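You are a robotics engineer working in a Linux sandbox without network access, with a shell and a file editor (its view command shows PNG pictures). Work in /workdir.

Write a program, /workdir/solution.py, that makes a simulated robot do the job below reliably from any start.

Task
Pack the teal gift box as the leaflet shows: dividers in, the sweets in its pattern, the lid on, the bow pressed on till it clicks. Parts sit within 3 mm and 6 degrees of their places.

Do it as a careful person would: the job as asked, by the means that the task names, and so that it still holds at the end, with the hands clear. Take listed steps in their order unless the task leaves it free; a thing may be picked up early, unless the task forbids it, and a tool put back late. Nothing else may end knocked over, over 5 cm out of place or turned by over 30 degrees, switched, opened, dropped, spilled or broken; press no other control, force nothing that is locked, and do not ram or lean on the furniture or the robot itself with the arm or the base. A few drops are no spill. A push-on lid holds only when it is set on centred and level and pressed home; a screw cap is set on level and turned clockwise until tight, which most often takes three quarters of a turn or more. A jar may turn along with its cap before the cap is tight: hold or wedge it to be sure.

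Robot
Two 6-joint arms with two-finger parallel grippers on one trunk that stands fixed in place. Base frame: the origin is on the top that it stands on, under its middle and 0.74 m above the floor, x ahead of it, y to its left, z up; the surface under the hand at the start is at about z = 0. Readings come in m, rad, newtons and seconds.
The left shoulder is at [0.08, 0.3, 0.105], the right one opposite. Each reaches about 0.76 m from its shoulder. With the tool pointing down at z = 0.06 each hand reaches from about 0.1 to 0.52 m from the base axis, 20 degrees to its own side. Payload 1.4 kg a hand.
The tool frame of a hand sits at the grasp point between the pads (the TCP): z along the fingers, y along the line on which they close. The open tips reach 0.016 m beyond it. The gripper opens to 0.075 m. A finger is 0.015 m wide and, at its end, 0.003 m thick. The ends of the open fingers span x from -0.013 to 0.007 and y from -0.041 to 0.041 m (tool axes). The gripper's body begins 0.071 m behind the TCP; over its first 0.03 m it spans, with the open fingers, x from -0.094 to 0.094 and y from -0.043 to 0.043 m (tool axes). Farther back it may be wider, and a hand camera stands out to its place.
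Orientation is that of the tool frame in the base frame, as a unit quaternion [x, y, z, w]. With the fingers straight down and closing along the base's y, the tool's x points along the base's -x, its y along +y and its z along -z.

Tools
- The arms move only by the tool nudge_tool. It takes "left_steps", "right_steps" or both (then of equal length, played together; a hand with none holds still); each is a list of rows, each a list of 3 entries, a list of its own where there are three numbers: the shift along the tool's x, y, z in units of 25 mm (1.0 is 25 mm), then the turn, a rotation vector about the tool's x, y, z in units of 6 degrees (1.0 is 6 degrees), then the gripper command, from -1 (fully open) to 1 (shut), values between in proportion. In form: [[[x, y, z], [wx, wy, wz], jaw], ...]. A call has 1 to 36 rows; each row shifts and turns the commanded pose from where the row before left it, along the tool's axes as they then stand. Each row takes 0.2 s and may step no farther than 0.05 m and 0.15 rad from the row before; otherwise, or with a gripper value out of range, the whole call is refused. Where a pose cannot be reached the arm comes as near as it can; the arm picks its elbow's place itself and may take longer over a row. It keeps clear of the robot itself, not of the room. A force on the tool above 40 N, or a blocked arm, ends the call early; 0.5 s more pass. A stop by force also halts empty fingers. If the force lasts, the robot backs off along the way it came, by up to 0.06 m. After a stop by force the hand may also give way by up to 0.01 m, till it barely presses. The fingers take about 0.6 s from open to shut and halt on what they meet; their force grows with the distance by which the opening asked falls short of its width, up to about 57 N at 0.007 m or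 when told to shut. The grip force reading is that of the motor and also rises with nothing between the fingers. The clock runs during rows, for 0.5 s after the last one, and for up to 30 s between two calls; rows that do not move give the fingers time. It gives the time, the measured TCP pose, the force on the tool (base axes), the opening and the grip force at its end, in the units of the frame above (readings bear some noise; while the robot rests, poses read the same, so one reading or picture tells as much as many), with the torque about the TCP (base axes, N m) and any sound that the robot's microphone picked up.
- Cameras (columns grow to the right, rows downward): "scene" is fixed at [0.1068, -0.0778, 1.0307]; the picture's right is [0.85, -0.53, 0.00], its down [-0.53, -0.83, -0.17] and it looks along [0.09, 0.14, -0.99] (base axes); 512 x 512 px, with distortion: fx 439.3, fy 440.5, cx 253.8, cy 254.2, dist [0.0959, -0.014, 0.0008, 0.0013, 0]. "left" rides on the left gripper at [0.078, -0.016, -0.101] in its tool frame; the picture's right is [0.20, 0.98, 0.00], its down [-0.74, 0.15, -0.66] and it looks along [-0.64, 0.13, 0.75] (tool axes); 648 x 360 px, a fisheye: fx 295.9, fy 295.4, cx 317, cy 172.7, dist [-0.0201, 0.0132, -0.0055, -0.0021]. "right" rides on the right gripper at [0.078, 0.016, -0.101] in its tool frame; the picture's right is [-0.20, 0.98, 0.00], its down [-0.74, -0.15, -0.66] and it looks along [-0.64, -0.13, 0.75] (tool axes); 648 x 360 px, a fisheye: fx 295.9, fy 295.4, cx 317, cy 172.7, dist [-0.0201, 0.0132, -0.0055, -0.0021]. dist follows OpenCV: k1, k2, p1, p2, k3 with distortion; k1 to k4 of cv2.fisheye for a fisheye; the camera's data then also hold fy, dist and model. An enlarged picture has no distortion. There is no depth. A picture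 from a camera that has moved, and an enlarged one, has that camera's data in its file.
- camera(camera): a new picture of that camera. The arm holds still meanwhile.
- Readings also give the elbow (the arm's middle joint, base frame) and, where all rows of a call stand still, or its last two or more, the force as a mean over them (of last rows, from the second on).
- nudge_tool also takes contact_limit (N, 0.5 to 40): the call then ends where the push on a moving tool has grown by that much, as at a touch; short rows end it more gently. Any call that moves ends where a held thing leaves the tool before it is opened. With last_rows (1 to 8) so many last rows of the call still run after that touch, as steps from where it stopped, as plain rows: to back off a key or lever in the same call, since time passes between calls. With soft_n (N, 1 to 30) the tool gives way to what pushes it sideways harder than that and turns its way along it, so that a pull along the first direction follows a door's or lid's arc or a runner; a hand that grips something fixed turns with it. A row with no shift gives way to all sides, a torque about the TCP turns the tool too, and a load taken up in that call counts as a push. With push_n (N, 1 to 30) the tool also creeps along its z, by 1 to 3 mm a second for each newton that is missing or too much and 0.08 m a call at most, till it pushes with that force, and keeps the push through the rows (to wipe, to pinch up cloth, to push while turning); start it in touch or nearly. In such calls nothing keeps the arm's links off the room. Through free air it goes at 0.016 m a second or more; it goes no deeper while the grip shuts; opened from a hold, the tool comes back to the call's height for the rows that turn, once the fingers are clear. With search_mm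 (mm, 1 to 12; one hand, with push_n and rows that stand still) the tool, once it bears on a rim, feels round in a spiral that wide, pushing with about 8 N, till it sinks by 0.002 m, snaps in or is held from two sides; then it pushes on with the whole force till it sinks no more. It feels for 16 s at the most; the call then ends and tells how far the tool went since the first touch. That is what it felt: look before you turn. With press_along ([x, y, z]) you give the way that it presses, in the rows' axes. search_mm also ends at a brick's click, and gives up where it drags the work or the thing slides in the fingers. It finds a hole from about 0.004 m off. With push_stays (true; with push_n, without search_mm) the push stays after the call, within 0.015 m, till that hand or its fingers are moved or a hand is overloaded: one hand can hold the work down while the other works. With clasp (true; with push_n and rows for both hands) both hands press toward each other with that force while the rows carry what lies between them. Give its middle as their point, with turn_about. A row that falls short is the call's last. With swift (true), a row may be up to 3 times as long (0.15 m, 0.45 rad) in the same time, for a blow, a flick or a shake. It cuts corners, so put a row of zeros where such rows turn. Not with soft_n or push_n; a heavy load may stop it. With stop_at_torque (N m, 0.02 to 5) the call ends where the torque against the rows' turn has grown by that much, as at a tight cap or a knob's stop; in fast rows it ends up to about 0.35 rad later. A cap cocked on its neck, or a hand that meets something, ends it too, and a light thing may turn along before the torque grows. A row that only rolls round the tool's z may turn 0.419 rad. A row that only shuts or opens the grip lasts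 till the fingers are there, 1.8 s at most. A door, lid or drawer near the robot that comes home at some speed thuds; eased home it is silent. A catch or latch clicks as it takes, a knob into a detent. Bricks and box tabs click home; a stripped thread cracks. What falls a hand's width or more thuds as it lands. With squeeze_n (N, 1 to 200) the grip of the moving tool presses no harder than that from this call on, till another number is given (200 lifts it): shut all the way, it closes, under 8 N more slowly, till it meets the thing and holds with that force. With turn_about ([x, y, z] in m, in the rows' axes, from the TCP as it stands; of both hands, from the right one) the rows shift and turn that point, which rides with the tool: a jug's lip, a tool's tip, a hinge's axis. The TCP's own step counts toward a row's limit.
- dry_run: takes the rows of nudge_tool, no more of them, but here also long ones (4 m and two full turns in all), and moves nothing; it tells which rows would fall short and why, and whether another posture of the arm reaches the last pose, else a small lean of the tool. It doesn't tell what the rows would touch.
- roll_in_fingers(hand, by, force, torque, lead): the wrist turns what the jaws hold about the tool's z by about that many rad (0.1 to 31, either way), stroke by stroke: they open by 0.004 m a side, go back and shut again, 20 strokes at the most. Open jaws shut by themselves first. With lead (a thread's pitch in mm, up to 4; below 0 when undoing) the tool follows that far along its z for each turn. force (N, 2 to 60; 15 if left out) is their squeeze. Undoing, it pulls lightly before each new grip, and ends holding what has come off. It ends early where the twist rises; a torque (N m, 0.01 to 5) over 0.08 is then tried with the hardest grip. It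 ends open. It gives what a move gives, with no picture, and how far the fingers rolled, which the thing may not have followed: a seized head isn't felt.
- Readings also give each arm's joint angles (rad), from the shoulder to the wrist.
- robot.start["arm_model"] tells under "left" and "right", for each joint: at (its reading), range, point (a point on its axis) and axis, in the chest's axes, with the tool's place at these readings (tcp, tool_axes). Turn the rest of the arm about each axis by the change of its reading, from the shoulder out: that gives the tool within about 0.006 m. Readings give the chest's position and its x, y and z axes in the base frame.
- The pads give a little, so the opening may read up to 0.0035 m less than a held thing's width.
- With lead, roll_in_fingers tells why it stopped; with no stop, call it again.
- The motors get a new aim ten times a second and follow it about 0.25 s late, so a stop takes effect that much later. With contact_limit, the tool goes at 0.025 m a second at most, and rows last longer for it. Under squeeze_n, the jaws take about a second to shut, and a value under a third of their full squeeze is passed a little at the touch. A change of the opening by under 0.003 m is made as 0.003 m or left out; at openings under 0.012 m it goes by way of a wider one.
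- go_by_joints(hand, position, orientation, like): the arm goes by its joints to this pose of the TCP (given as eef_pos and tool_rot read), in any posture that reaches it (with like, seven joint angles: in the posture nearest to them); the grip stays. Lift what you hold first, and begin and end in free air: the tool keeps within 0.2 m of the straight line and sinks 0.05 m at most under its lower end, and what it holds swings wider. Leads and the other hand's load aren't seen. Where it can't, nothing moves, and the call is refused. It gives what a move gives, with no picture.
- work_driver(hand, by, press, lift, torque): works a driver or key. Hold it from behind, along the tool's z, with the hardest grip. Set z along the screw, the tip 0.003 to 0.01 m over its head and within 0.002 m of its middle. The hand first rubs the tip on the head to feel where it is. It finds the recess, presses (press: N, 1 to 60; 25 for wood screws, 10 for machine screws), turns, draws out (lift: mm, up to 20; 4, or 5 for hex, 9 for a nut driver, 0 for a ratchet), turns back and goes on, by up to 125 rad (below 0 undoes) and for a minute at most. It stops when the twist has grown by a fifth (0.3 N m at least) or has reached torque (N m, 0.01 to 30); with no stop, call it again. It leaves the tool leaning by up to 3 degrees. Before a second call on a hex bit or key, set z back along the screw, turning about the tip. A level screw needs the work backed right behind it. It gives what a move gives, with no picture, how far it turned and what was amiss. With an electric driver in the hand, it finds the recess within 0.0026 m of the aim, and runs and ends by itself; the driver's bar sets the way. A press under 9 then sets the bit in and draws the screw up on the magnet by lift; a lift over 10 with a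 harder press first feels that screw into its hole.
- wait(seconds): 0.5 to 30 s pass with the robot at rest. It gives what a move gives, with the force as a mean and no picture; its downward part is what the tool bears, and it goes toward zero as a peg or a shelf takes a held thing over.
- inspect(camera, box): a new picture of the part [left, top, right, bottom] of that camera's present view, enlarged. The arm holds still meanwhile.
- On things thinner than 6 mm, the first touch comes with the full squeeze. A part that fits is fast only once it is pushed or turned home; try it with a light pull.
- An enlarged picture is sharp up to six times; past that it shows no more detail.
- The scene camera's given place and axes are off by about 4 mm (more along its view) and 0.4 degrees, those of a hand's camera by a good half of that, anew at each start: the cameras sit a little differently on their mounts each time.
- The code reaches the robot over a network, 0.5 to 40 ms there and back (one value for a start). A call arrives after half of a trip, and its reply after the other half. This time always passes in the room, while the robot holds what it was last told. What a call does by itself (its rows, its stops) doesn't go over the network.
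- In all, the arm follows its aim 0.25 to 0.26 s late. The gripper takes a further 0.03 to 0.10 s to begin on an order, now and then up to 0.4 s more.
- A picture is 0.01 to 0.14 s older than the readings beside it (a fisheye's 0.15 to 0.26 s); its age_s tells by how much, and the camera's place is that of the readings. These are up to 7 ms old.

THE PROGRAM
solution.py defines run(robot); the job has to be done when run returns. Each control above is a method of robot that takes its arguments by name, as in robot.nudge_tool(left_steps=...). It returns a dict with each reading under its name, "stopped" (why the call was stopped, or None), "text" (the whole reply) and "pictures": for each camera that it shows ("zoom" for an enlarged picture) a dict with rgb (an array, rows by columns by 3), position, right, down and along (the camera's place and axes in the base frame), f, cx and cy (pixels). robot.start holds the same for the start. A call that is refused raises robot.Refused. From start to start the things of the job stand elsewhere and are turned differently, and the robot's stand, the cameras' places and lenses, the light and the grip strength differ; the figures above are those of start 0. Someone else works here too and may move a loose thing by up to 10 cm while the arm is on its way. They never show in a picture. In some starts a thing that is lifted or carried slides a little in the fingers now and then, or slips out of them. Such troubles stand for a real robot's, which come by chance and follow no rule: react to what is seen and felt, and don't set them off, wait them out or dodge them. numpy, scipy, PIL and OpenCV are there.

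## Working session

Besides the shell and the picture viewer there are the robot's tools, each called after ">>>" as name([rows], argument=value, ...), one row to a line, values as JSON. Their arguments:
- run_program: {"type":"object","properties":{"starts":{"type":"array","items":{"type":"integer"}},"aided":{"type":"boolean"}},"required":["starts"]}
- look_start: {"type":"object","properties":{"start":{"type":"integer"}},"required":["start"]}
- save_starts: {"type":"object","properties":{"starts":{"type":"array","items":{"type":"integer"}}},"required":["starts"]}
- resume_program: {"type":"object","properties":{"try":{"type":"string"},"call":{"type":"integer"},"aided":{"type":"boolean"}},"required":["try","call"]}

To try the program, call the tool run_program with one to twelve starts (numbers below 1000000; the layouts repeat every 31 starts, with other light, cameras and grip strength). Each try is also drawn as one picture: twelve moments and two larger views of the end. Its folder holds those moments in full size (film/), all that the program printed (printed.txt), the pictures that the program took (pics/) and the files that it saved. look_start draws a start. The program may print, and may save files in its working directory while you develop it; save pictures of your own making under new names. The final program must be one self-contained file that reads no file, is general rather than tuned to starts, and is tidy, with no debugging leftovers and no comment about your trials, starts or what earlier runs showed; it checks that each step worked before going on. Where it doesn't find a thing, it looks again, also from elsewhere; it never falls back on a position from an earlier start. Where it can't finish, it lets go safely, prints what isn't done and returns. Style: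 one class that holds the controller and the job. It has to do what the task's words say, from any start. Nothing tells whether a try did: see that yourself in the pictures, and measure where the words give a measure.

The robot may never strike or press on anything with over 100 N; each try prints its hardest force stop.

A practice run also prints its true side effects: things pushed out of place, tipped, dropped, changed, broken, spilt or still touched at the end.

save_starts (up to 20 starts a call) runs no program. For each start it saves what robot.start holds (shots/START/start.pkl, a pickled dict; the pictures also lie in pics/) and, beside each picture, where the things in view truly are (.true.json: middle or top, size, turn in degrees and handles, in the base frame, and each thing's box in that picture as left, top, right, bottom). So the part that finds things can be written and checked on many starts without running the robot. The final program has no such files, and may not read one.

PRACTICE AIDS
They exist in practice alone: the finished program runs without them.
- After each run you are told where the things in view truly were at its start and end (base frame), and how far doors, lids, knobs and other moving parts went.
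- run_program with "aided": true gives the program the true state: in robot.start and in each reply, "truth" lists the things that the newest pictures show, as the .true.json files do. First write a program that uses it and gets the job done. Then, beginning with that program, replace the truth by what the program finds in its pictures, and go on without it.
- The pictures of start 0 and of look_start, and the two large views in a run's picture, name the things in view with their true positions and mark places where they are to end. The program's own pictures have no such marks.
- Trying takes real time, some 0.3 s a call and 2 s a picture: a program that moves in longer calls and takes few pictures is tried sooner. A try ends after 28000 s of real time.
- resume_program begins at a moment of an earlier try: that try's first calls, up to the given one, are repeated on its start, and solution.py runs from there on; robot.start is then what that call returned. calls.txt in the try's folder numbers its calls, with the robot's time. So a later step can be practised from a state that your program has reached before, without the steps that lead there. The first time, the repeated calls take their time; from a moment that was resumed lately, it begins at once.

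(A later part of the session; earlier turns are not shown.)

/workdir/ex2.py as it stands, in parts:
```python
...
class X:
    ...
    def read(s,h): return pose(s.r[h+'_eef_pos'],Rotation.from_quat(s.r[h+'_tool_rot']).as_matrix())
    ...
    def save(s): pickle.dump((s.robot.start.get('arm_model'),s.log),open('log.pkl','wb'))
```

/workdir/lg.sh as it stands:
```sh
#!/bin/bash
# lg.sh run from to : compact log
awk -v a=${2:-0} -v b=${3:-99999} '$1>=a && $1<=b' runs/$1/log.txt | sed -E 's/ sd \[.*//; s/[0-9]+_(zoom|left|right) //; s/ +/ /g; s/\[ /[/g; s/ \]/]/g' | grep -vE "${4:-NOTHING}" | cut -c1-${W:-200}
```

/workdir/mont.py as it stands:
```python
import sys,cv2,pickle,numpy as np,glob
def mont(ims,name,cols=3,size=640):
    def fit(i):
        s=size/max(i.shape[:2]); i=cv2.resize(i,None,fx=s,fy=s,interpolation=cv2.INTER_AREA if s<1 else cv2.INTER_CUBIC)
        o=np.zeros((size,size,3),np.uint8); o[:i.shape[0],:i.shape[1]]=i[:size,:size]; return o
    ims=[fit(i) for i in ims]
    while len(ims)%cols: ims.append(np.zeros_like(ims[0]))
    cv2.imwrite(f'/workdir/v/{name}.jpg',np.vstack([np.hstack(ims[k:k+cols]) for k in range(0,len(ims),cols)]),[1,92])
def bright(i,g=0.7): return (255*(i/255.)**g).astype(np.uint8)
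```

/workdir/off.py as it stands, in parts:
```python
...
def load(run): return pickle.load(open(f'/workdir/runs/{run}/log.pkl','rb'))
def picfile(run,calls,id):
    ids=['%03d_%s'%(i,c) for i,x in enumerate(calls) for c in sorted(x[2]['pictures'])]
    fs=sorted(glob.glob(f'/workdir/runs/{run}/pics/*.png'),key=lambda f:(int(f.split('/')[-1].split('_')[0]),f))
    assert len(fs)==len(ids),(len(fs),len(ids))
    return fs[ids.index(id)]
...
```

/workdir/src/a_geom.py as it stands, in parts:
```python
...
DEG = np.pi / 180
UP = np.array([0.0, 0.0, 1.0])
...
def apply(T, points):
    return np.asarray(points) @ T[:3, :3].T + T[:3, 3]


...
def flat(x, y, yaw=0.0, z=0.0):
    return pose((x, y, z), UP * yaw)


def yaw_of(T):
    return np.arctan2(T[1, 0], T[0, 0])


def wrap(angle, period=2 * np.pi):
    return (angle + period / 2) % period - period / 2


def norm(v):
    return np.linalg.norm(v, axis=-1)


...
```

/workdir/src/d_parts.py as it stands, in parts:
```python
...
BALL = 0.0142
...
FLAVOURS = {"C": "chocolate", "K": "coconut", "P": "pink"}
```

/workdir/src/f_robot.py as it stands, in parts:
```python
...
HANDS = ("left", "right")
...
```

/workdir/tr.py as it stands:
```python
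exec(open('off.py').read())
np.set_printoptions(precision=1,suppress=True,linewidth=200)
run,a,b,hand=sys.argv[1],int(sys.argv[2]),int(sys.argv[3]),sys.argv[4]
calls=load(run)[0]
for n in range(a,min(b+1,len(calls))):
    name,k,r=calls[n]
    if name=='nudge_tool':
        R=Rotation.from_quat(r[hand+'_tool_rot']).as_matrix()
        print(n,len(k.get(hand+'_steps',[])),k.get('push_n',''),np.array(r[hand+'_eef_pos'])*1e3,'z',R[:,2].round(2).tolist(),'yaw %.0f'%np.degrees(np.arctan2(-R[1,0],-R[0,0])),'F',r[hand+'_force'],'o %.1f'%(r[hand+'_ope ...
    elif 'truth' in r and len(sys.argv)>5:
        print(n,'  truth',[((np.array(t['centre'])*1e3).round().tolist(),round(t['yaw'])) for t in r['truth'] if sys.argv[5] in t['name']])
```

```bash
cd /workdir && cat > t37.py <<'E'
import pickle,glob,numpy as np,collections,sys
C=collections.Counter()
for d in sorted(glob.glob('/workdir/runs/02[34]_start*')):
    calls,notes,_=pickle.load(open(d+'/log.pkl','rb'));kind=None
    for i,(n,t,k) in enumerate(notes):
        if t=='plan': kind=k['kind']
        if t=='grip' and kind in('chocolate','coconut','pink'):
            h=[h for h in('left','right') if h+'_steps' in calls[n][1]][0];r=calls[n+1][2]
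            slip='left the tool' in r['text']
            if k['opening']<28.3:
                C[(round(k['F']),slip)]+=1
                if slip or k['F']<6: print(d[-11:],n,'o %.1f F %.1f -> o %.1f F %.1f'%(k['opening'],k['F'],r[h+'_opening']*1e3,r[h+'_grip_force']),'SLIP' if slip else '','dt %.2f'%(calls[n][2]['t']-calls[n-1][2]['t']))
print(sorted(C.items()))
E
python t37.py; python - <<'E'
import pickle
c=pickle.load(open('/workdir/runs/024_start98/log.pkl','rb'))[0]
for n in (422,423,444): print(c[n][1].keys(),[l for l in c[n][2]['text'].split('\n') if ': [' not in l and 'left_' not in l])
E
```

```text
023_start64 426 o 27.2 F 2.4 -> o 27.2 F 2.5  dt 2.10
023_start64 849 o 26.9 F 3.0 -> o 26.9 F 3.1  dt 1.50
023_start64 890 o 26.9 F 2.0 -> o 26.9 F 1.8  dt 2.10
023_start66 302 o 26.3 F 6.2 -> o 5.4 F 0.0 SLIP dt 2.20
023_start66 343 o 26.5 F 4.9 -> o 26.8 F 6.2  dt 2.30
023_start66 505 o 24.1 F 4.4 -> o 4.8 F 0.1 SLIP dt 1.80
023_start66 569 o 26.5 F 5.6 -> o 26.5 F 6.2  dt 2.60
023_start66 694 o 25.3 F 4.2 -> o 25.3 F 4.1  dt 2.30
023_start72 227 o 26.1 F 5.8 -> o 26.1 F 5.8  dt 2.80
023_start72 256 o 26.9 F 2.7 -> o 26.9 F 2.9  dt 2.20
023_start72 459 o 26.9 F 4.9 -> o 26.9 F 5.2  dt 2.80
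023_start72 605 o 26.1 F 5.7 -> o 26.1 F 5.8  dt 2.00
023_start72 630 o 26.5 F 5.9 -> o 26.5 F 5.7  dt 2.80
023_start72 681 o 26.1 F 5.5 -> o 26.1 F 5.4  dt 2.80
023_start74 201 o 27.1 F 3.0 -> o 27.1 F 2.8  dt 2.10
023_start74 352 o 27.4 F 2.5 -> o 27.4 F 2.1  dt 2.10
24_start101 269 o 27.3 F 1.8 -> o 27.3 F 2.0  dt 2.10
24_start101 387 o 27.1 F 4.4 -> o 27.1 F 3.9  dt 2.60
24_start101 482 o 27.1 F 2.7 -> o 27.1 F 2.9  dt 2.10
24_start102 357 o 26.2 F 5.9 -> o 26.2 F 6.6  dt 2.60
24_start104 325 o 27.0 F 3.3 -> o 27.0 F 3.4  dt 2.20
24_start104 363 o 27.4 F 1.6 -> o 27.4 F 2.1  dt 2.10
24_start104 469 o 27.0 F 2.0 -> o 27.0 F 1.9  dt 2.10
24_start104 548 o 27.0 F 2.3 -> o 27.0 F 1.9  dt 2.10
024_start62 556 o 27.2 F 2.3 -> o 27.2 F 1.4  dt 2.10
024_start63 564 o 27.2 F 2.2 -> o 27.2 F 1.9  dt 2.10
024_start64 261 o 27.2 F 1.7 -> o 27.2 F 1.8  dt 2.10
024_start64 347 o 27.2 F 1.3 -> o 27.2 F 2.4  dt 2.10
024_start74 314 o 27.2 F 3.0 -> o 27.2 F 2.5  dt 2.10
024_start74 404 o 26.4 F 5.7 -> o 26.4 F 5.5  dt 2.80
024_start74 816 o 26.9 F 2.4 -> o 26.9 F 2.7  dt 1.40
024_start76 196 o 27.2 F 2.8 -> o 27.2 F 3.0  dt 2.20
024_start76 461 o 27.2 F 3.4 -> o 27.2 F 3.1  dt 2.10
024_start80 234 o 27.2 F 1.5 -> o 27.2 F 2.3  dt 2.10
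024_start80 466 o 26.9 F 2.3 -> o 26.9 F 2.5  dt 2.10
024_start80 524 o 26.9 F 5.9 -> o 26.9 F 6.6  dt 2.60
024_start96 522 o 27.2 F 2.2 -> o 27.2 F 2.2  dt 2.20
024_start96 792 o 27.2 F 2.3 -> o 27.2 F 2.9  dt 2.20
024_start96 1159 o 27.2 F 2.9 -> o 27.2 F 2.6  dt 2.10
024_start96 1298 o 27.2 F 3.2 -> o 27.2 F 2.8  dt 1.30
024_start98 422 o 27.4 F 1.5 -> o 0.0 F 10.8 SLIP dt 2.20
024_start98 478 o 27.2 F 2.6 -> o 27.2 F 2.4  dt 2.20
024_start98 520 o 27.7 F 3.0 -> o 3.2 F 0.0 SLIP dt 2.10
024_start98 545 o 27.6 F 2.9 -> o 0.0 F 9.5 SLIP dt 2.10
024_start98 566 o 25.6 F 2.6 -> o 12.2 F 0.1 SLIP dt 2.20
024_start98 585 o 24.9 F 2.0 -> o 33.8 F 0.1  dt 2.60
024_start98 620 o 24.5 F 3.0 -> o 33.6 F 0.0  dt 2.40
024_start98 628 o 24.5 F 4.5 -> o 33.4 F 0.1  dt 2.30
024_start98 636 o 24.1 F 2.5 -> o 33.1 F 0.1  dt 2.30
024_start98 668 o 27.7 F 2.4 -> o 6.5 F 0.1 SLIP dt 2.10
024_start98 689 o 26.2 F 5.3 -> o 8.6 F 0.1 SLIP dt 2.20
024_start99 302 o 26.4 F 5.7 -> o 26.4 F 5.1  dt 2.30
024_start99 328 o 27.3 F 1.5 -> o 27.3 F 1.7  dt 2.10
024_start99 475 o 26.7 F 5.9 -> o 26.7 F 7.2  dt 2.80
[((1, False), 1), ((2, False), 18), ((2, True), 2), ((3, False), 12), ((3, True), 3), ((4, False), 3), ((4, True), 1), ((5, False), 2), ((5, True), 1), ((6, False), 63), ((6, True), 1), ((7, False), 94), ((8, False), 8), ((18, False), 1)]
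dict_keys(['right_steps', 'squeeze_n']) ['t: 726.7', 'right_opening: 0.0274', 'right_grip_force: 1.5']
dict_keys(['right_steps']) ['t: 730.5', 'right_opening: 0.0', 'right_grip_force: 10.8', 'stopped in row 8 (right hand): the held thing left the tool; the commanded pose is now the measured one']
dict_keys(['right_steps', 'squeeze_n']) ['t: 760.1', 'right_opening: 0.0268', 'right_grip_force: 7.3']
```

```bash
cd /workdir && W=170 ./lg.sh 024_start76 539 582 'search' | head -34; python tr.py 024_start76 548 562 left | cut -c1-200; cat > t38.py <<'E'
exec(open('off.py').read())
run='024_start76';calls=load(run)[0]
ns=[n for n in range(539,582) if calls[n][2]['pictures']]
print([(n,calls[n][1].get('camera')) for n in ns])
E
python t38.py
```

```text
539 t898 fit rough share 0.94 n 90 d [0.5 0.3 0.4] [-0. 0. 0.]
539 t898 flavour ok=True rgb=[177.9 77. 85.9 120.]
539 t898 check miss=[-0.4 0.5 0.2] tilt=0.031 est [-23.9 -46.5 5.2] true [-25.4 -46.9 20.]
539 t898 plan kind=lid hand=left cost=3.488 grasp=[2.7 -0.7 56.6] [-176.5 23.2 15.4] source=[466. 271. 0.] [0. 0. 180.] index=0
541 t906 fit gold share 0.97 n 68 d [2.2 0.5 -1.] [0.1 -0.1 0.1]
542 t906 fit trim share 0.94 n 1099 d [-0.2 0.1 0.1] [0.2 -0.1 0.]
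544 t912 fit gold share 1.00 n 63 d [0.2 0.4 -0.3] [-0. -0. 0.1]
545 t912 fit trim share 0.98 n 853 d [-0.2 -0.5 0.3] [-0.2 0. -0.]
545 t912 settle miss=[2.4 0.5 -0.2 -0.1 -0.1 -0.2] error=2.974
547 t916 fit gold share 1.00 n 63 d [0.4 0.2 -0.3] [0. -0. 0.]
548 t916 fit trim share 0.97 n 874 d [-0.1 -0.2 0.1] [-0.1 -0.1 -0.1]
548 t916 settle miss=[-1.9 -0.6 -0.5 0.2 0.4 -0.1] error=2.904
550 t920 fit gold share 0.97 n 59 d [-0. 0.5 -0.2] [0. -0. 0.]
551 t920 fit trim share 0.97 n 840 d [-0.2 -0.3 0.3] [-0.1 -0. -0.1]
551 t920 settle miss=[1.2 0.3 2.6 -0.2 -0.4 -0.] error=2.584
553 t923 fit gold share 1.00 n 63 d [0.4 0.1 -0.3] [0. -0. 0.]
554 t923 fit trim share 0.96 n 849 d [-0.2 -0.2 0.3] [-0. 0.1 0.]
554 t923 settle miss=[-0.5 0. 0. 0. 0.1 -0.] error=0.712
555 t925 creep miss=[-1.5 -0.2 -3.9]
556 t926 creep miss=[0.5 0.1 -0.6]
557 t927 down miss=[-0. -0.1 -1.3] part=[463.8 270.7 -0.1] [-0. 0. -84.1] F=[4.4, 0.5, 0.6]
558 t928 grip opening=16.6 F=59.0 held=[0.2 -0. 1.2] [0. 0.3 -0.]
560 t933 stopped why=stopped in row 10 (left hand): the held thing left the tool; the commanded pose is now the measured one text=['stopped in row 10 (left hand): the hel
560 t933 failed fetched=('left', 0)
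570 t946 plan kind=lid hand=left cost=5.225 grasp=[0. -0. 56.8] [-142.8 109.6 0.] source=[379.5 278.5 0.] [0. 0. 180.] index=0
573 t962 fit gold share 0.33 n 23 d [2.8 12.9 0.9] [0.1 0. -0.]
574 t962 fit trim share 0.25 n 178 d [3.5 -4. -3.6] [-0.7 0.4 2.9]
574 t962 failed fetched=None
582 t977 plan kind=lid hand=left cost=7.225 grasp=[0. -0. 56.8] [-166.3 68.9 0.] source=[379.5 278.5 0.] [0. 0. 180.] index=0
549 12  [462.5 272.8  75.2] z [0.17, -0.02, -0.99] yaw -6 F [-2.1, -1.0, -1.1] o 40.0   
552 12  [464.1 272.8  77.8] z [0.18, -0.03, -0.98] yaw -6 F [-1.2, 0.0, -1.1] o 40.0   
555 5  [465.2 273.1  59.8] z [0.19, -0.03, -0.98] yaw -6 F [0.1, 0.2, 1.7] o 40.0   
556 2  [463.2 272.8  56.4] z [0.18, -0.03, -0.98] yaw -6 F [-0.1, 0.4, 1.9] o 40.0   
557 1  [463.7 273.   57.1] z [0.18, -0.03, -0.98] yaw -6 F [4.4, 0.5, 0.6] o 40.0   
558 2  [463.6 272.9  57. ] z [0.18, -0.03, -0.98] yaw -6 F [3.1, 0.7, 0.5] o 16.6   
559 7  [461.5 272.7  83.5] z [0.17, -0.03, -0.99] yaw -6 F [-2.7, 0.2, -3.1] o 16.6   
560 25  [309.3 277.7 116.5] z [0.18, -0.04, -0.98] yaw -12 F [-1.0, 1.0, 0.4] o 0.0 stopped in row 10 (left hand): the held thing left the tool; the commanded pose is now the measured one  
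561 2  [309.3 277.7 116.4] z [0.18, -0.04, -0.98] yaw -12 F [0.5, 0.9, -0.1] o 33.9   
562 7  [306.4 278.1 143.8] z [0.17, -0.04, -0.98] yaw -12 F [-1.3, 1.2, -1.5] o 33.9   
[(539, 'left'), (541, 'left'), (542, 'left'), (544, 'left'), (545, 'left'), (547, 'left'), (548, 'left'), (550, 'left'), (551, 'left'), (553, 'left'), (554, 'left'), (565, 'scene'), (566, 'scene'), (567, 'scene'), (568, 'scene'), (569, 'scene'), (570, 'scene'), (573, 'left'), (574, 'left'), (577, 'scene'), (578, 'scene'), (579, 'scene'), (580, 'scene'), (581, 'scene')]
```

```bash
cd /workdir && cat > t38.py <<'E'
exec(open('off.py').read())
run='024_start76';calls=load(run)[0]
ims=[bright(cv2.imread(picfile(run,calls,'%03d_zoom'%n))) for n in (554,574)]+[cv2.imread(sorted(glob.glob('runs/%s/film/*.png'%run))[-1])]
ims+=[cv2.imread(sorted(glob.glob('runs/024_start74/film/*.png'))[-1])]
mont(ims,'a',2,600)
E
python t38.py; W=200 ./lg.sh 024_start74 860 1200 'fit|settle|creep' | grep search | tail -8
```

```text
1076 t1815 search name=bow looks=2 found=[]
1091 t1858 search name=bow looks=3 found=[]
1106 t1898 search name=bow looks=4 found=[]
1106 t1898 search name=bow looks=0 found=[]
1114 t1901 search name=bow looks=1 found=[]
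1122 t1910 search name=bow looks=2 found=[]
1137 t1953 search name=bow looks=3 found=[]
1152 t1992 search name=bow looks=4 found=[]
```

View /workdir/v/a.jpg

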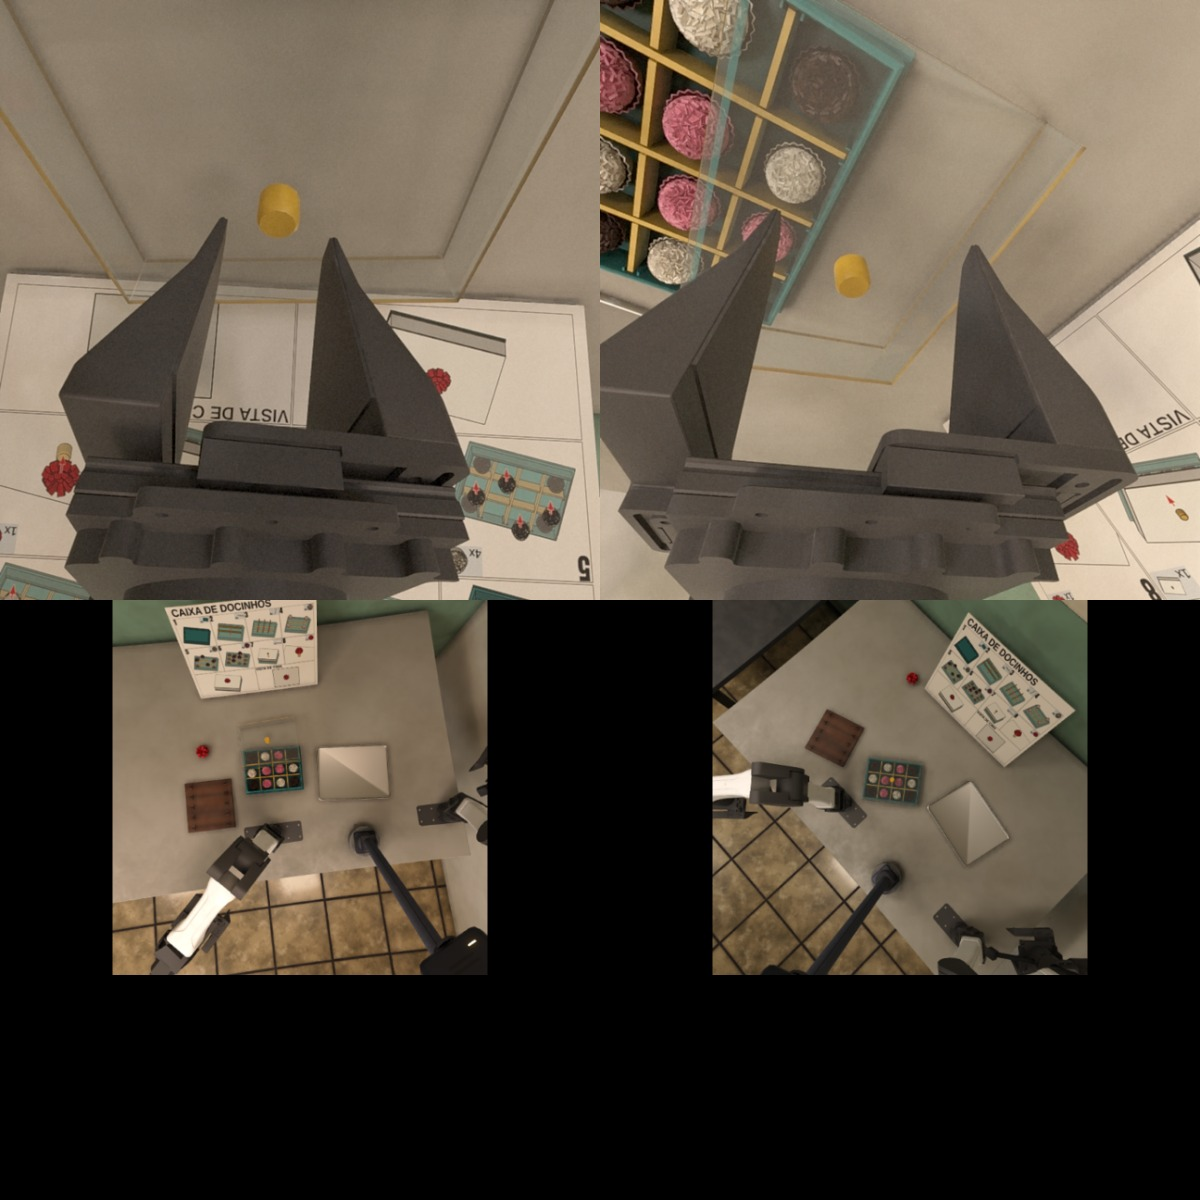

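```bash
cd /workdir && cat > t39.py <<'E'
exec(open('off.py').read())
np.set_printoptions(precision=1,suppress=True,linewidth=220)
import sys
A=[]
for d in sorted(glob.glob('/workdir/runs/%s_start*'%sys.argv[1])):
    calls,notes,_=pickle.load(open(d+'/log.pkl','rb'));kind=None
    for i,(n,t,k) in enumerate(notes):
        if t=='plan': kind=k['kind']
        if t=='held': H=k['held']
        if t=='settle': S=k['miss']
        if t=='grip': G=k
        if t=='down' and 'part' not in k: D=k['miss'];nd=n;first=True
        if t=='check' and kind in FLAVOURS.values() and first:
            first=False
            h=[h for h in HANDS if h+'_steps' in calls[nd][1]][0];r=calls[nd][2]
            R=Rotation.from_quat(r[h+'_tool_rot']).as_matrix();yaw=np.arctan2(-R[1,0],-R[0,0]);F=flat(0,0,yaw)[:3,:3].T
            B=k['box'];est=B[:3,:3]@k['miss']
            # the note's miss is in the place's frame, which is the box's for sweets
            tr=calls[n][2]['truth'];b=[x for x in tr if 'box' in x['name']];tt=[np.nan]*3
            if b:
                dv=[x['centre'] for x in tr if 'divider' in x['name']];c=np.array(b[0]['centre'])
                y=yaw_of(B)+wrap(b[0]['yaw']*DEG-yaw_of(B),np.pi)*0.5
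                rest=B[:3,3]
                L=[np.array(x['centre']) for x in tr if kind in x['name']];g=np.array(r[h+'_eef_pos'])
                L=[x for x in L if norm((x-g)[:2])<.03]
                if L:
                    e=flat(0,0,y)[:3,:3].T@(L[0]-c)*1e3;tt=flat(0,0,y)[:3,:3]@np.array([e[0]%47-23.5,(e[1]+23.5)%47-23.5,0])
            rad=norm(np.array(r[h+'_eef_pos'][:2])-(0.06,.3 if h=='left' else -.3))*1e3
            lean=np.degrees(np.arccos(-R[2,2]))
            Hn=apply(H,UP*BALL)*1e3
            A.append(np.r_[int(d.split('start')[1]),n,h=='left',rad,lean,(F@-D)[:3],(F@est)[:2],(F@tt)[:2],Hn[[0,2]],G['F'],(F@-S[:3])[:2]])
A=np.array(A);np.save('A.npy',A)
P,E,T,S=A[:,5:7],A[:,8:10],A[:,10:12],A[:,15:17]
def st(n,x): print(n,'mean',np.nanmean(x,0).round(2).tolist(),'sd',np.nanstd(x,0).round(2).tolist())
print(len(A));st('hover',S);st('pred',P);st('est',E);st('true',T);st('est-pred',E-P);st('true-pred',T-P);st('true-est',T-E)
for name,col in(('rad',3),('lean',4),('z',7),('Hx',12),('Hz',13),('F',14)):
    print(name,np.corrcoef(A[:,col],(E-P)[:,0])[0,1].round(2),end=' ')
print()
for a in A[(norm(T)>2.5)|(norm(E)>2.4)]: print(a[:5].astype(int),'P',a[5:8],'E',a[8:10],'T',a[10:12],'H',a[12:14],'F',a[14])
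E
python t39.py 024
```

```text
144
hover mean [-0.02, -0.01] sd [0.54, 0.49]
pred mean [0.29, 0.2] sd [0.83, 0.79]
est mean [0.24, 0.16] sd [1.1, 0.72]
true mean [-0.54, 0.3] sd [1.18, 0.89]
est-pred mean [-0.05, -0.04] sd [0.8, 0.62]
true-pred mean [-0.83, 0.06] sd [0.97, 0.87]
true-est mean [-0.73, 0.11] sd [0.64, 0.55]
rad 0.02 lean 0.1 z 0.43 Hx 0.42 Hz -0.16 F 0.02 
[101 475   0 322   2] P [-0.9  0.8  0.1] E [-0.9  0.8] T [-2.4  2.2] H [ 0.7 18.4] F 7.6
[102 305   0 392   0] P [ 0.6  1.9 -0. ] E [-0.1  2.4] T [-0.8  2. ] H [-1.1 17.3] F 7.3
[102 500   0 469  19] P [2.7 1.1 0.4] E [2.9 1.4] T [2.1 1.4] H [-1.3 18.3] F 7.0
[ 62 319   1 226  10] P [ 0.3 -0.3 -0.7] E [-0.9 -0.6] T [-1.7 -2.2] H [ 1.3 17.8] F 6.9
[ 62 349   0 376   4] P [ 0.9 -0.2  2.6] E [2.6 0.4] T [1.5 0.1] H [ 3.1 15.2] F 6.1
[ 63 268   0 454   9] P [-0.   0.8 -0.7] E [-1.8  0.3] T [-3.4  0.4] H [-0.7 17.1] F 6.5
[ 74 655   1 171   9] P [-0.8 -0.8  0.1] E [-1.6 -0.6] T [-2.7 -0.7] H [ 0.8 18.5] F 6.2
[ 74 802   0 543  29] P [ 0.8 -0.6  1.6] E [ 3. -1.] T [nan nan] H [ 0.9 18.1] F 6.1
[ 80 256   1 112  21] P [-0.4  0.2  0.1] E [-0.1 -1.5] T [-1.1 -3. ] H [ 0.5 17.5] F 1.5
[ 80 296   1 236  18] P [-1.2 -0.2  0.1] E [-1.8 -0.9] T [-2.6 -0.7] H [ 0.  15.8] F 7.0
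[ 80 453   1 242  25] P [ 1.5 -1.6  0.3] E [ 2.6 -0.7] T [ 2. -1.] H [ 1.8 18.7] F 7.1
[ 80 623   1 170  25] P [ 0.6 -1.6  0.8] E [ 2.4 -0.8] T [nan nan] H [ 2.9 19.9] F 7.3
[  96 1184    0  286    9] P [ 0.6  0.2 -0.4] E [-0.9 -1. ] T [-3. -1.] H [-0.6 20.6] F 2.9
[  96 1277    0  255    9] P [0.1 1.1 1.6] E [-2.8  0.1] T [nan nan] H [-3.1 15.8] F 7.0
[ 98 279   0 417   2] P [-0.3  0.9 -0.4] E [-1.9  0.3] T [-2.4  0.6] H [ 0.1 23.8] F 6.2
[ 98 352   0 387   2] P [-1.8  0.2 -1.3] E [-2.7 -0.5] T [-3.7 -0.7] H [-0.9 17. ] F 6.6
[ 98 387   0 388   2] P [-1.2  0.6 -0.5] E [-2.   0.7] T [-2.5  0.9] H [-0.6 20.1] F 6.1
[ 99 321   0 385  20] P [-0.1 -1.4  0.5] E [-1.2 -0.6] T [-2.8 -0.4] H [-2.  20.4] F 5.7
```

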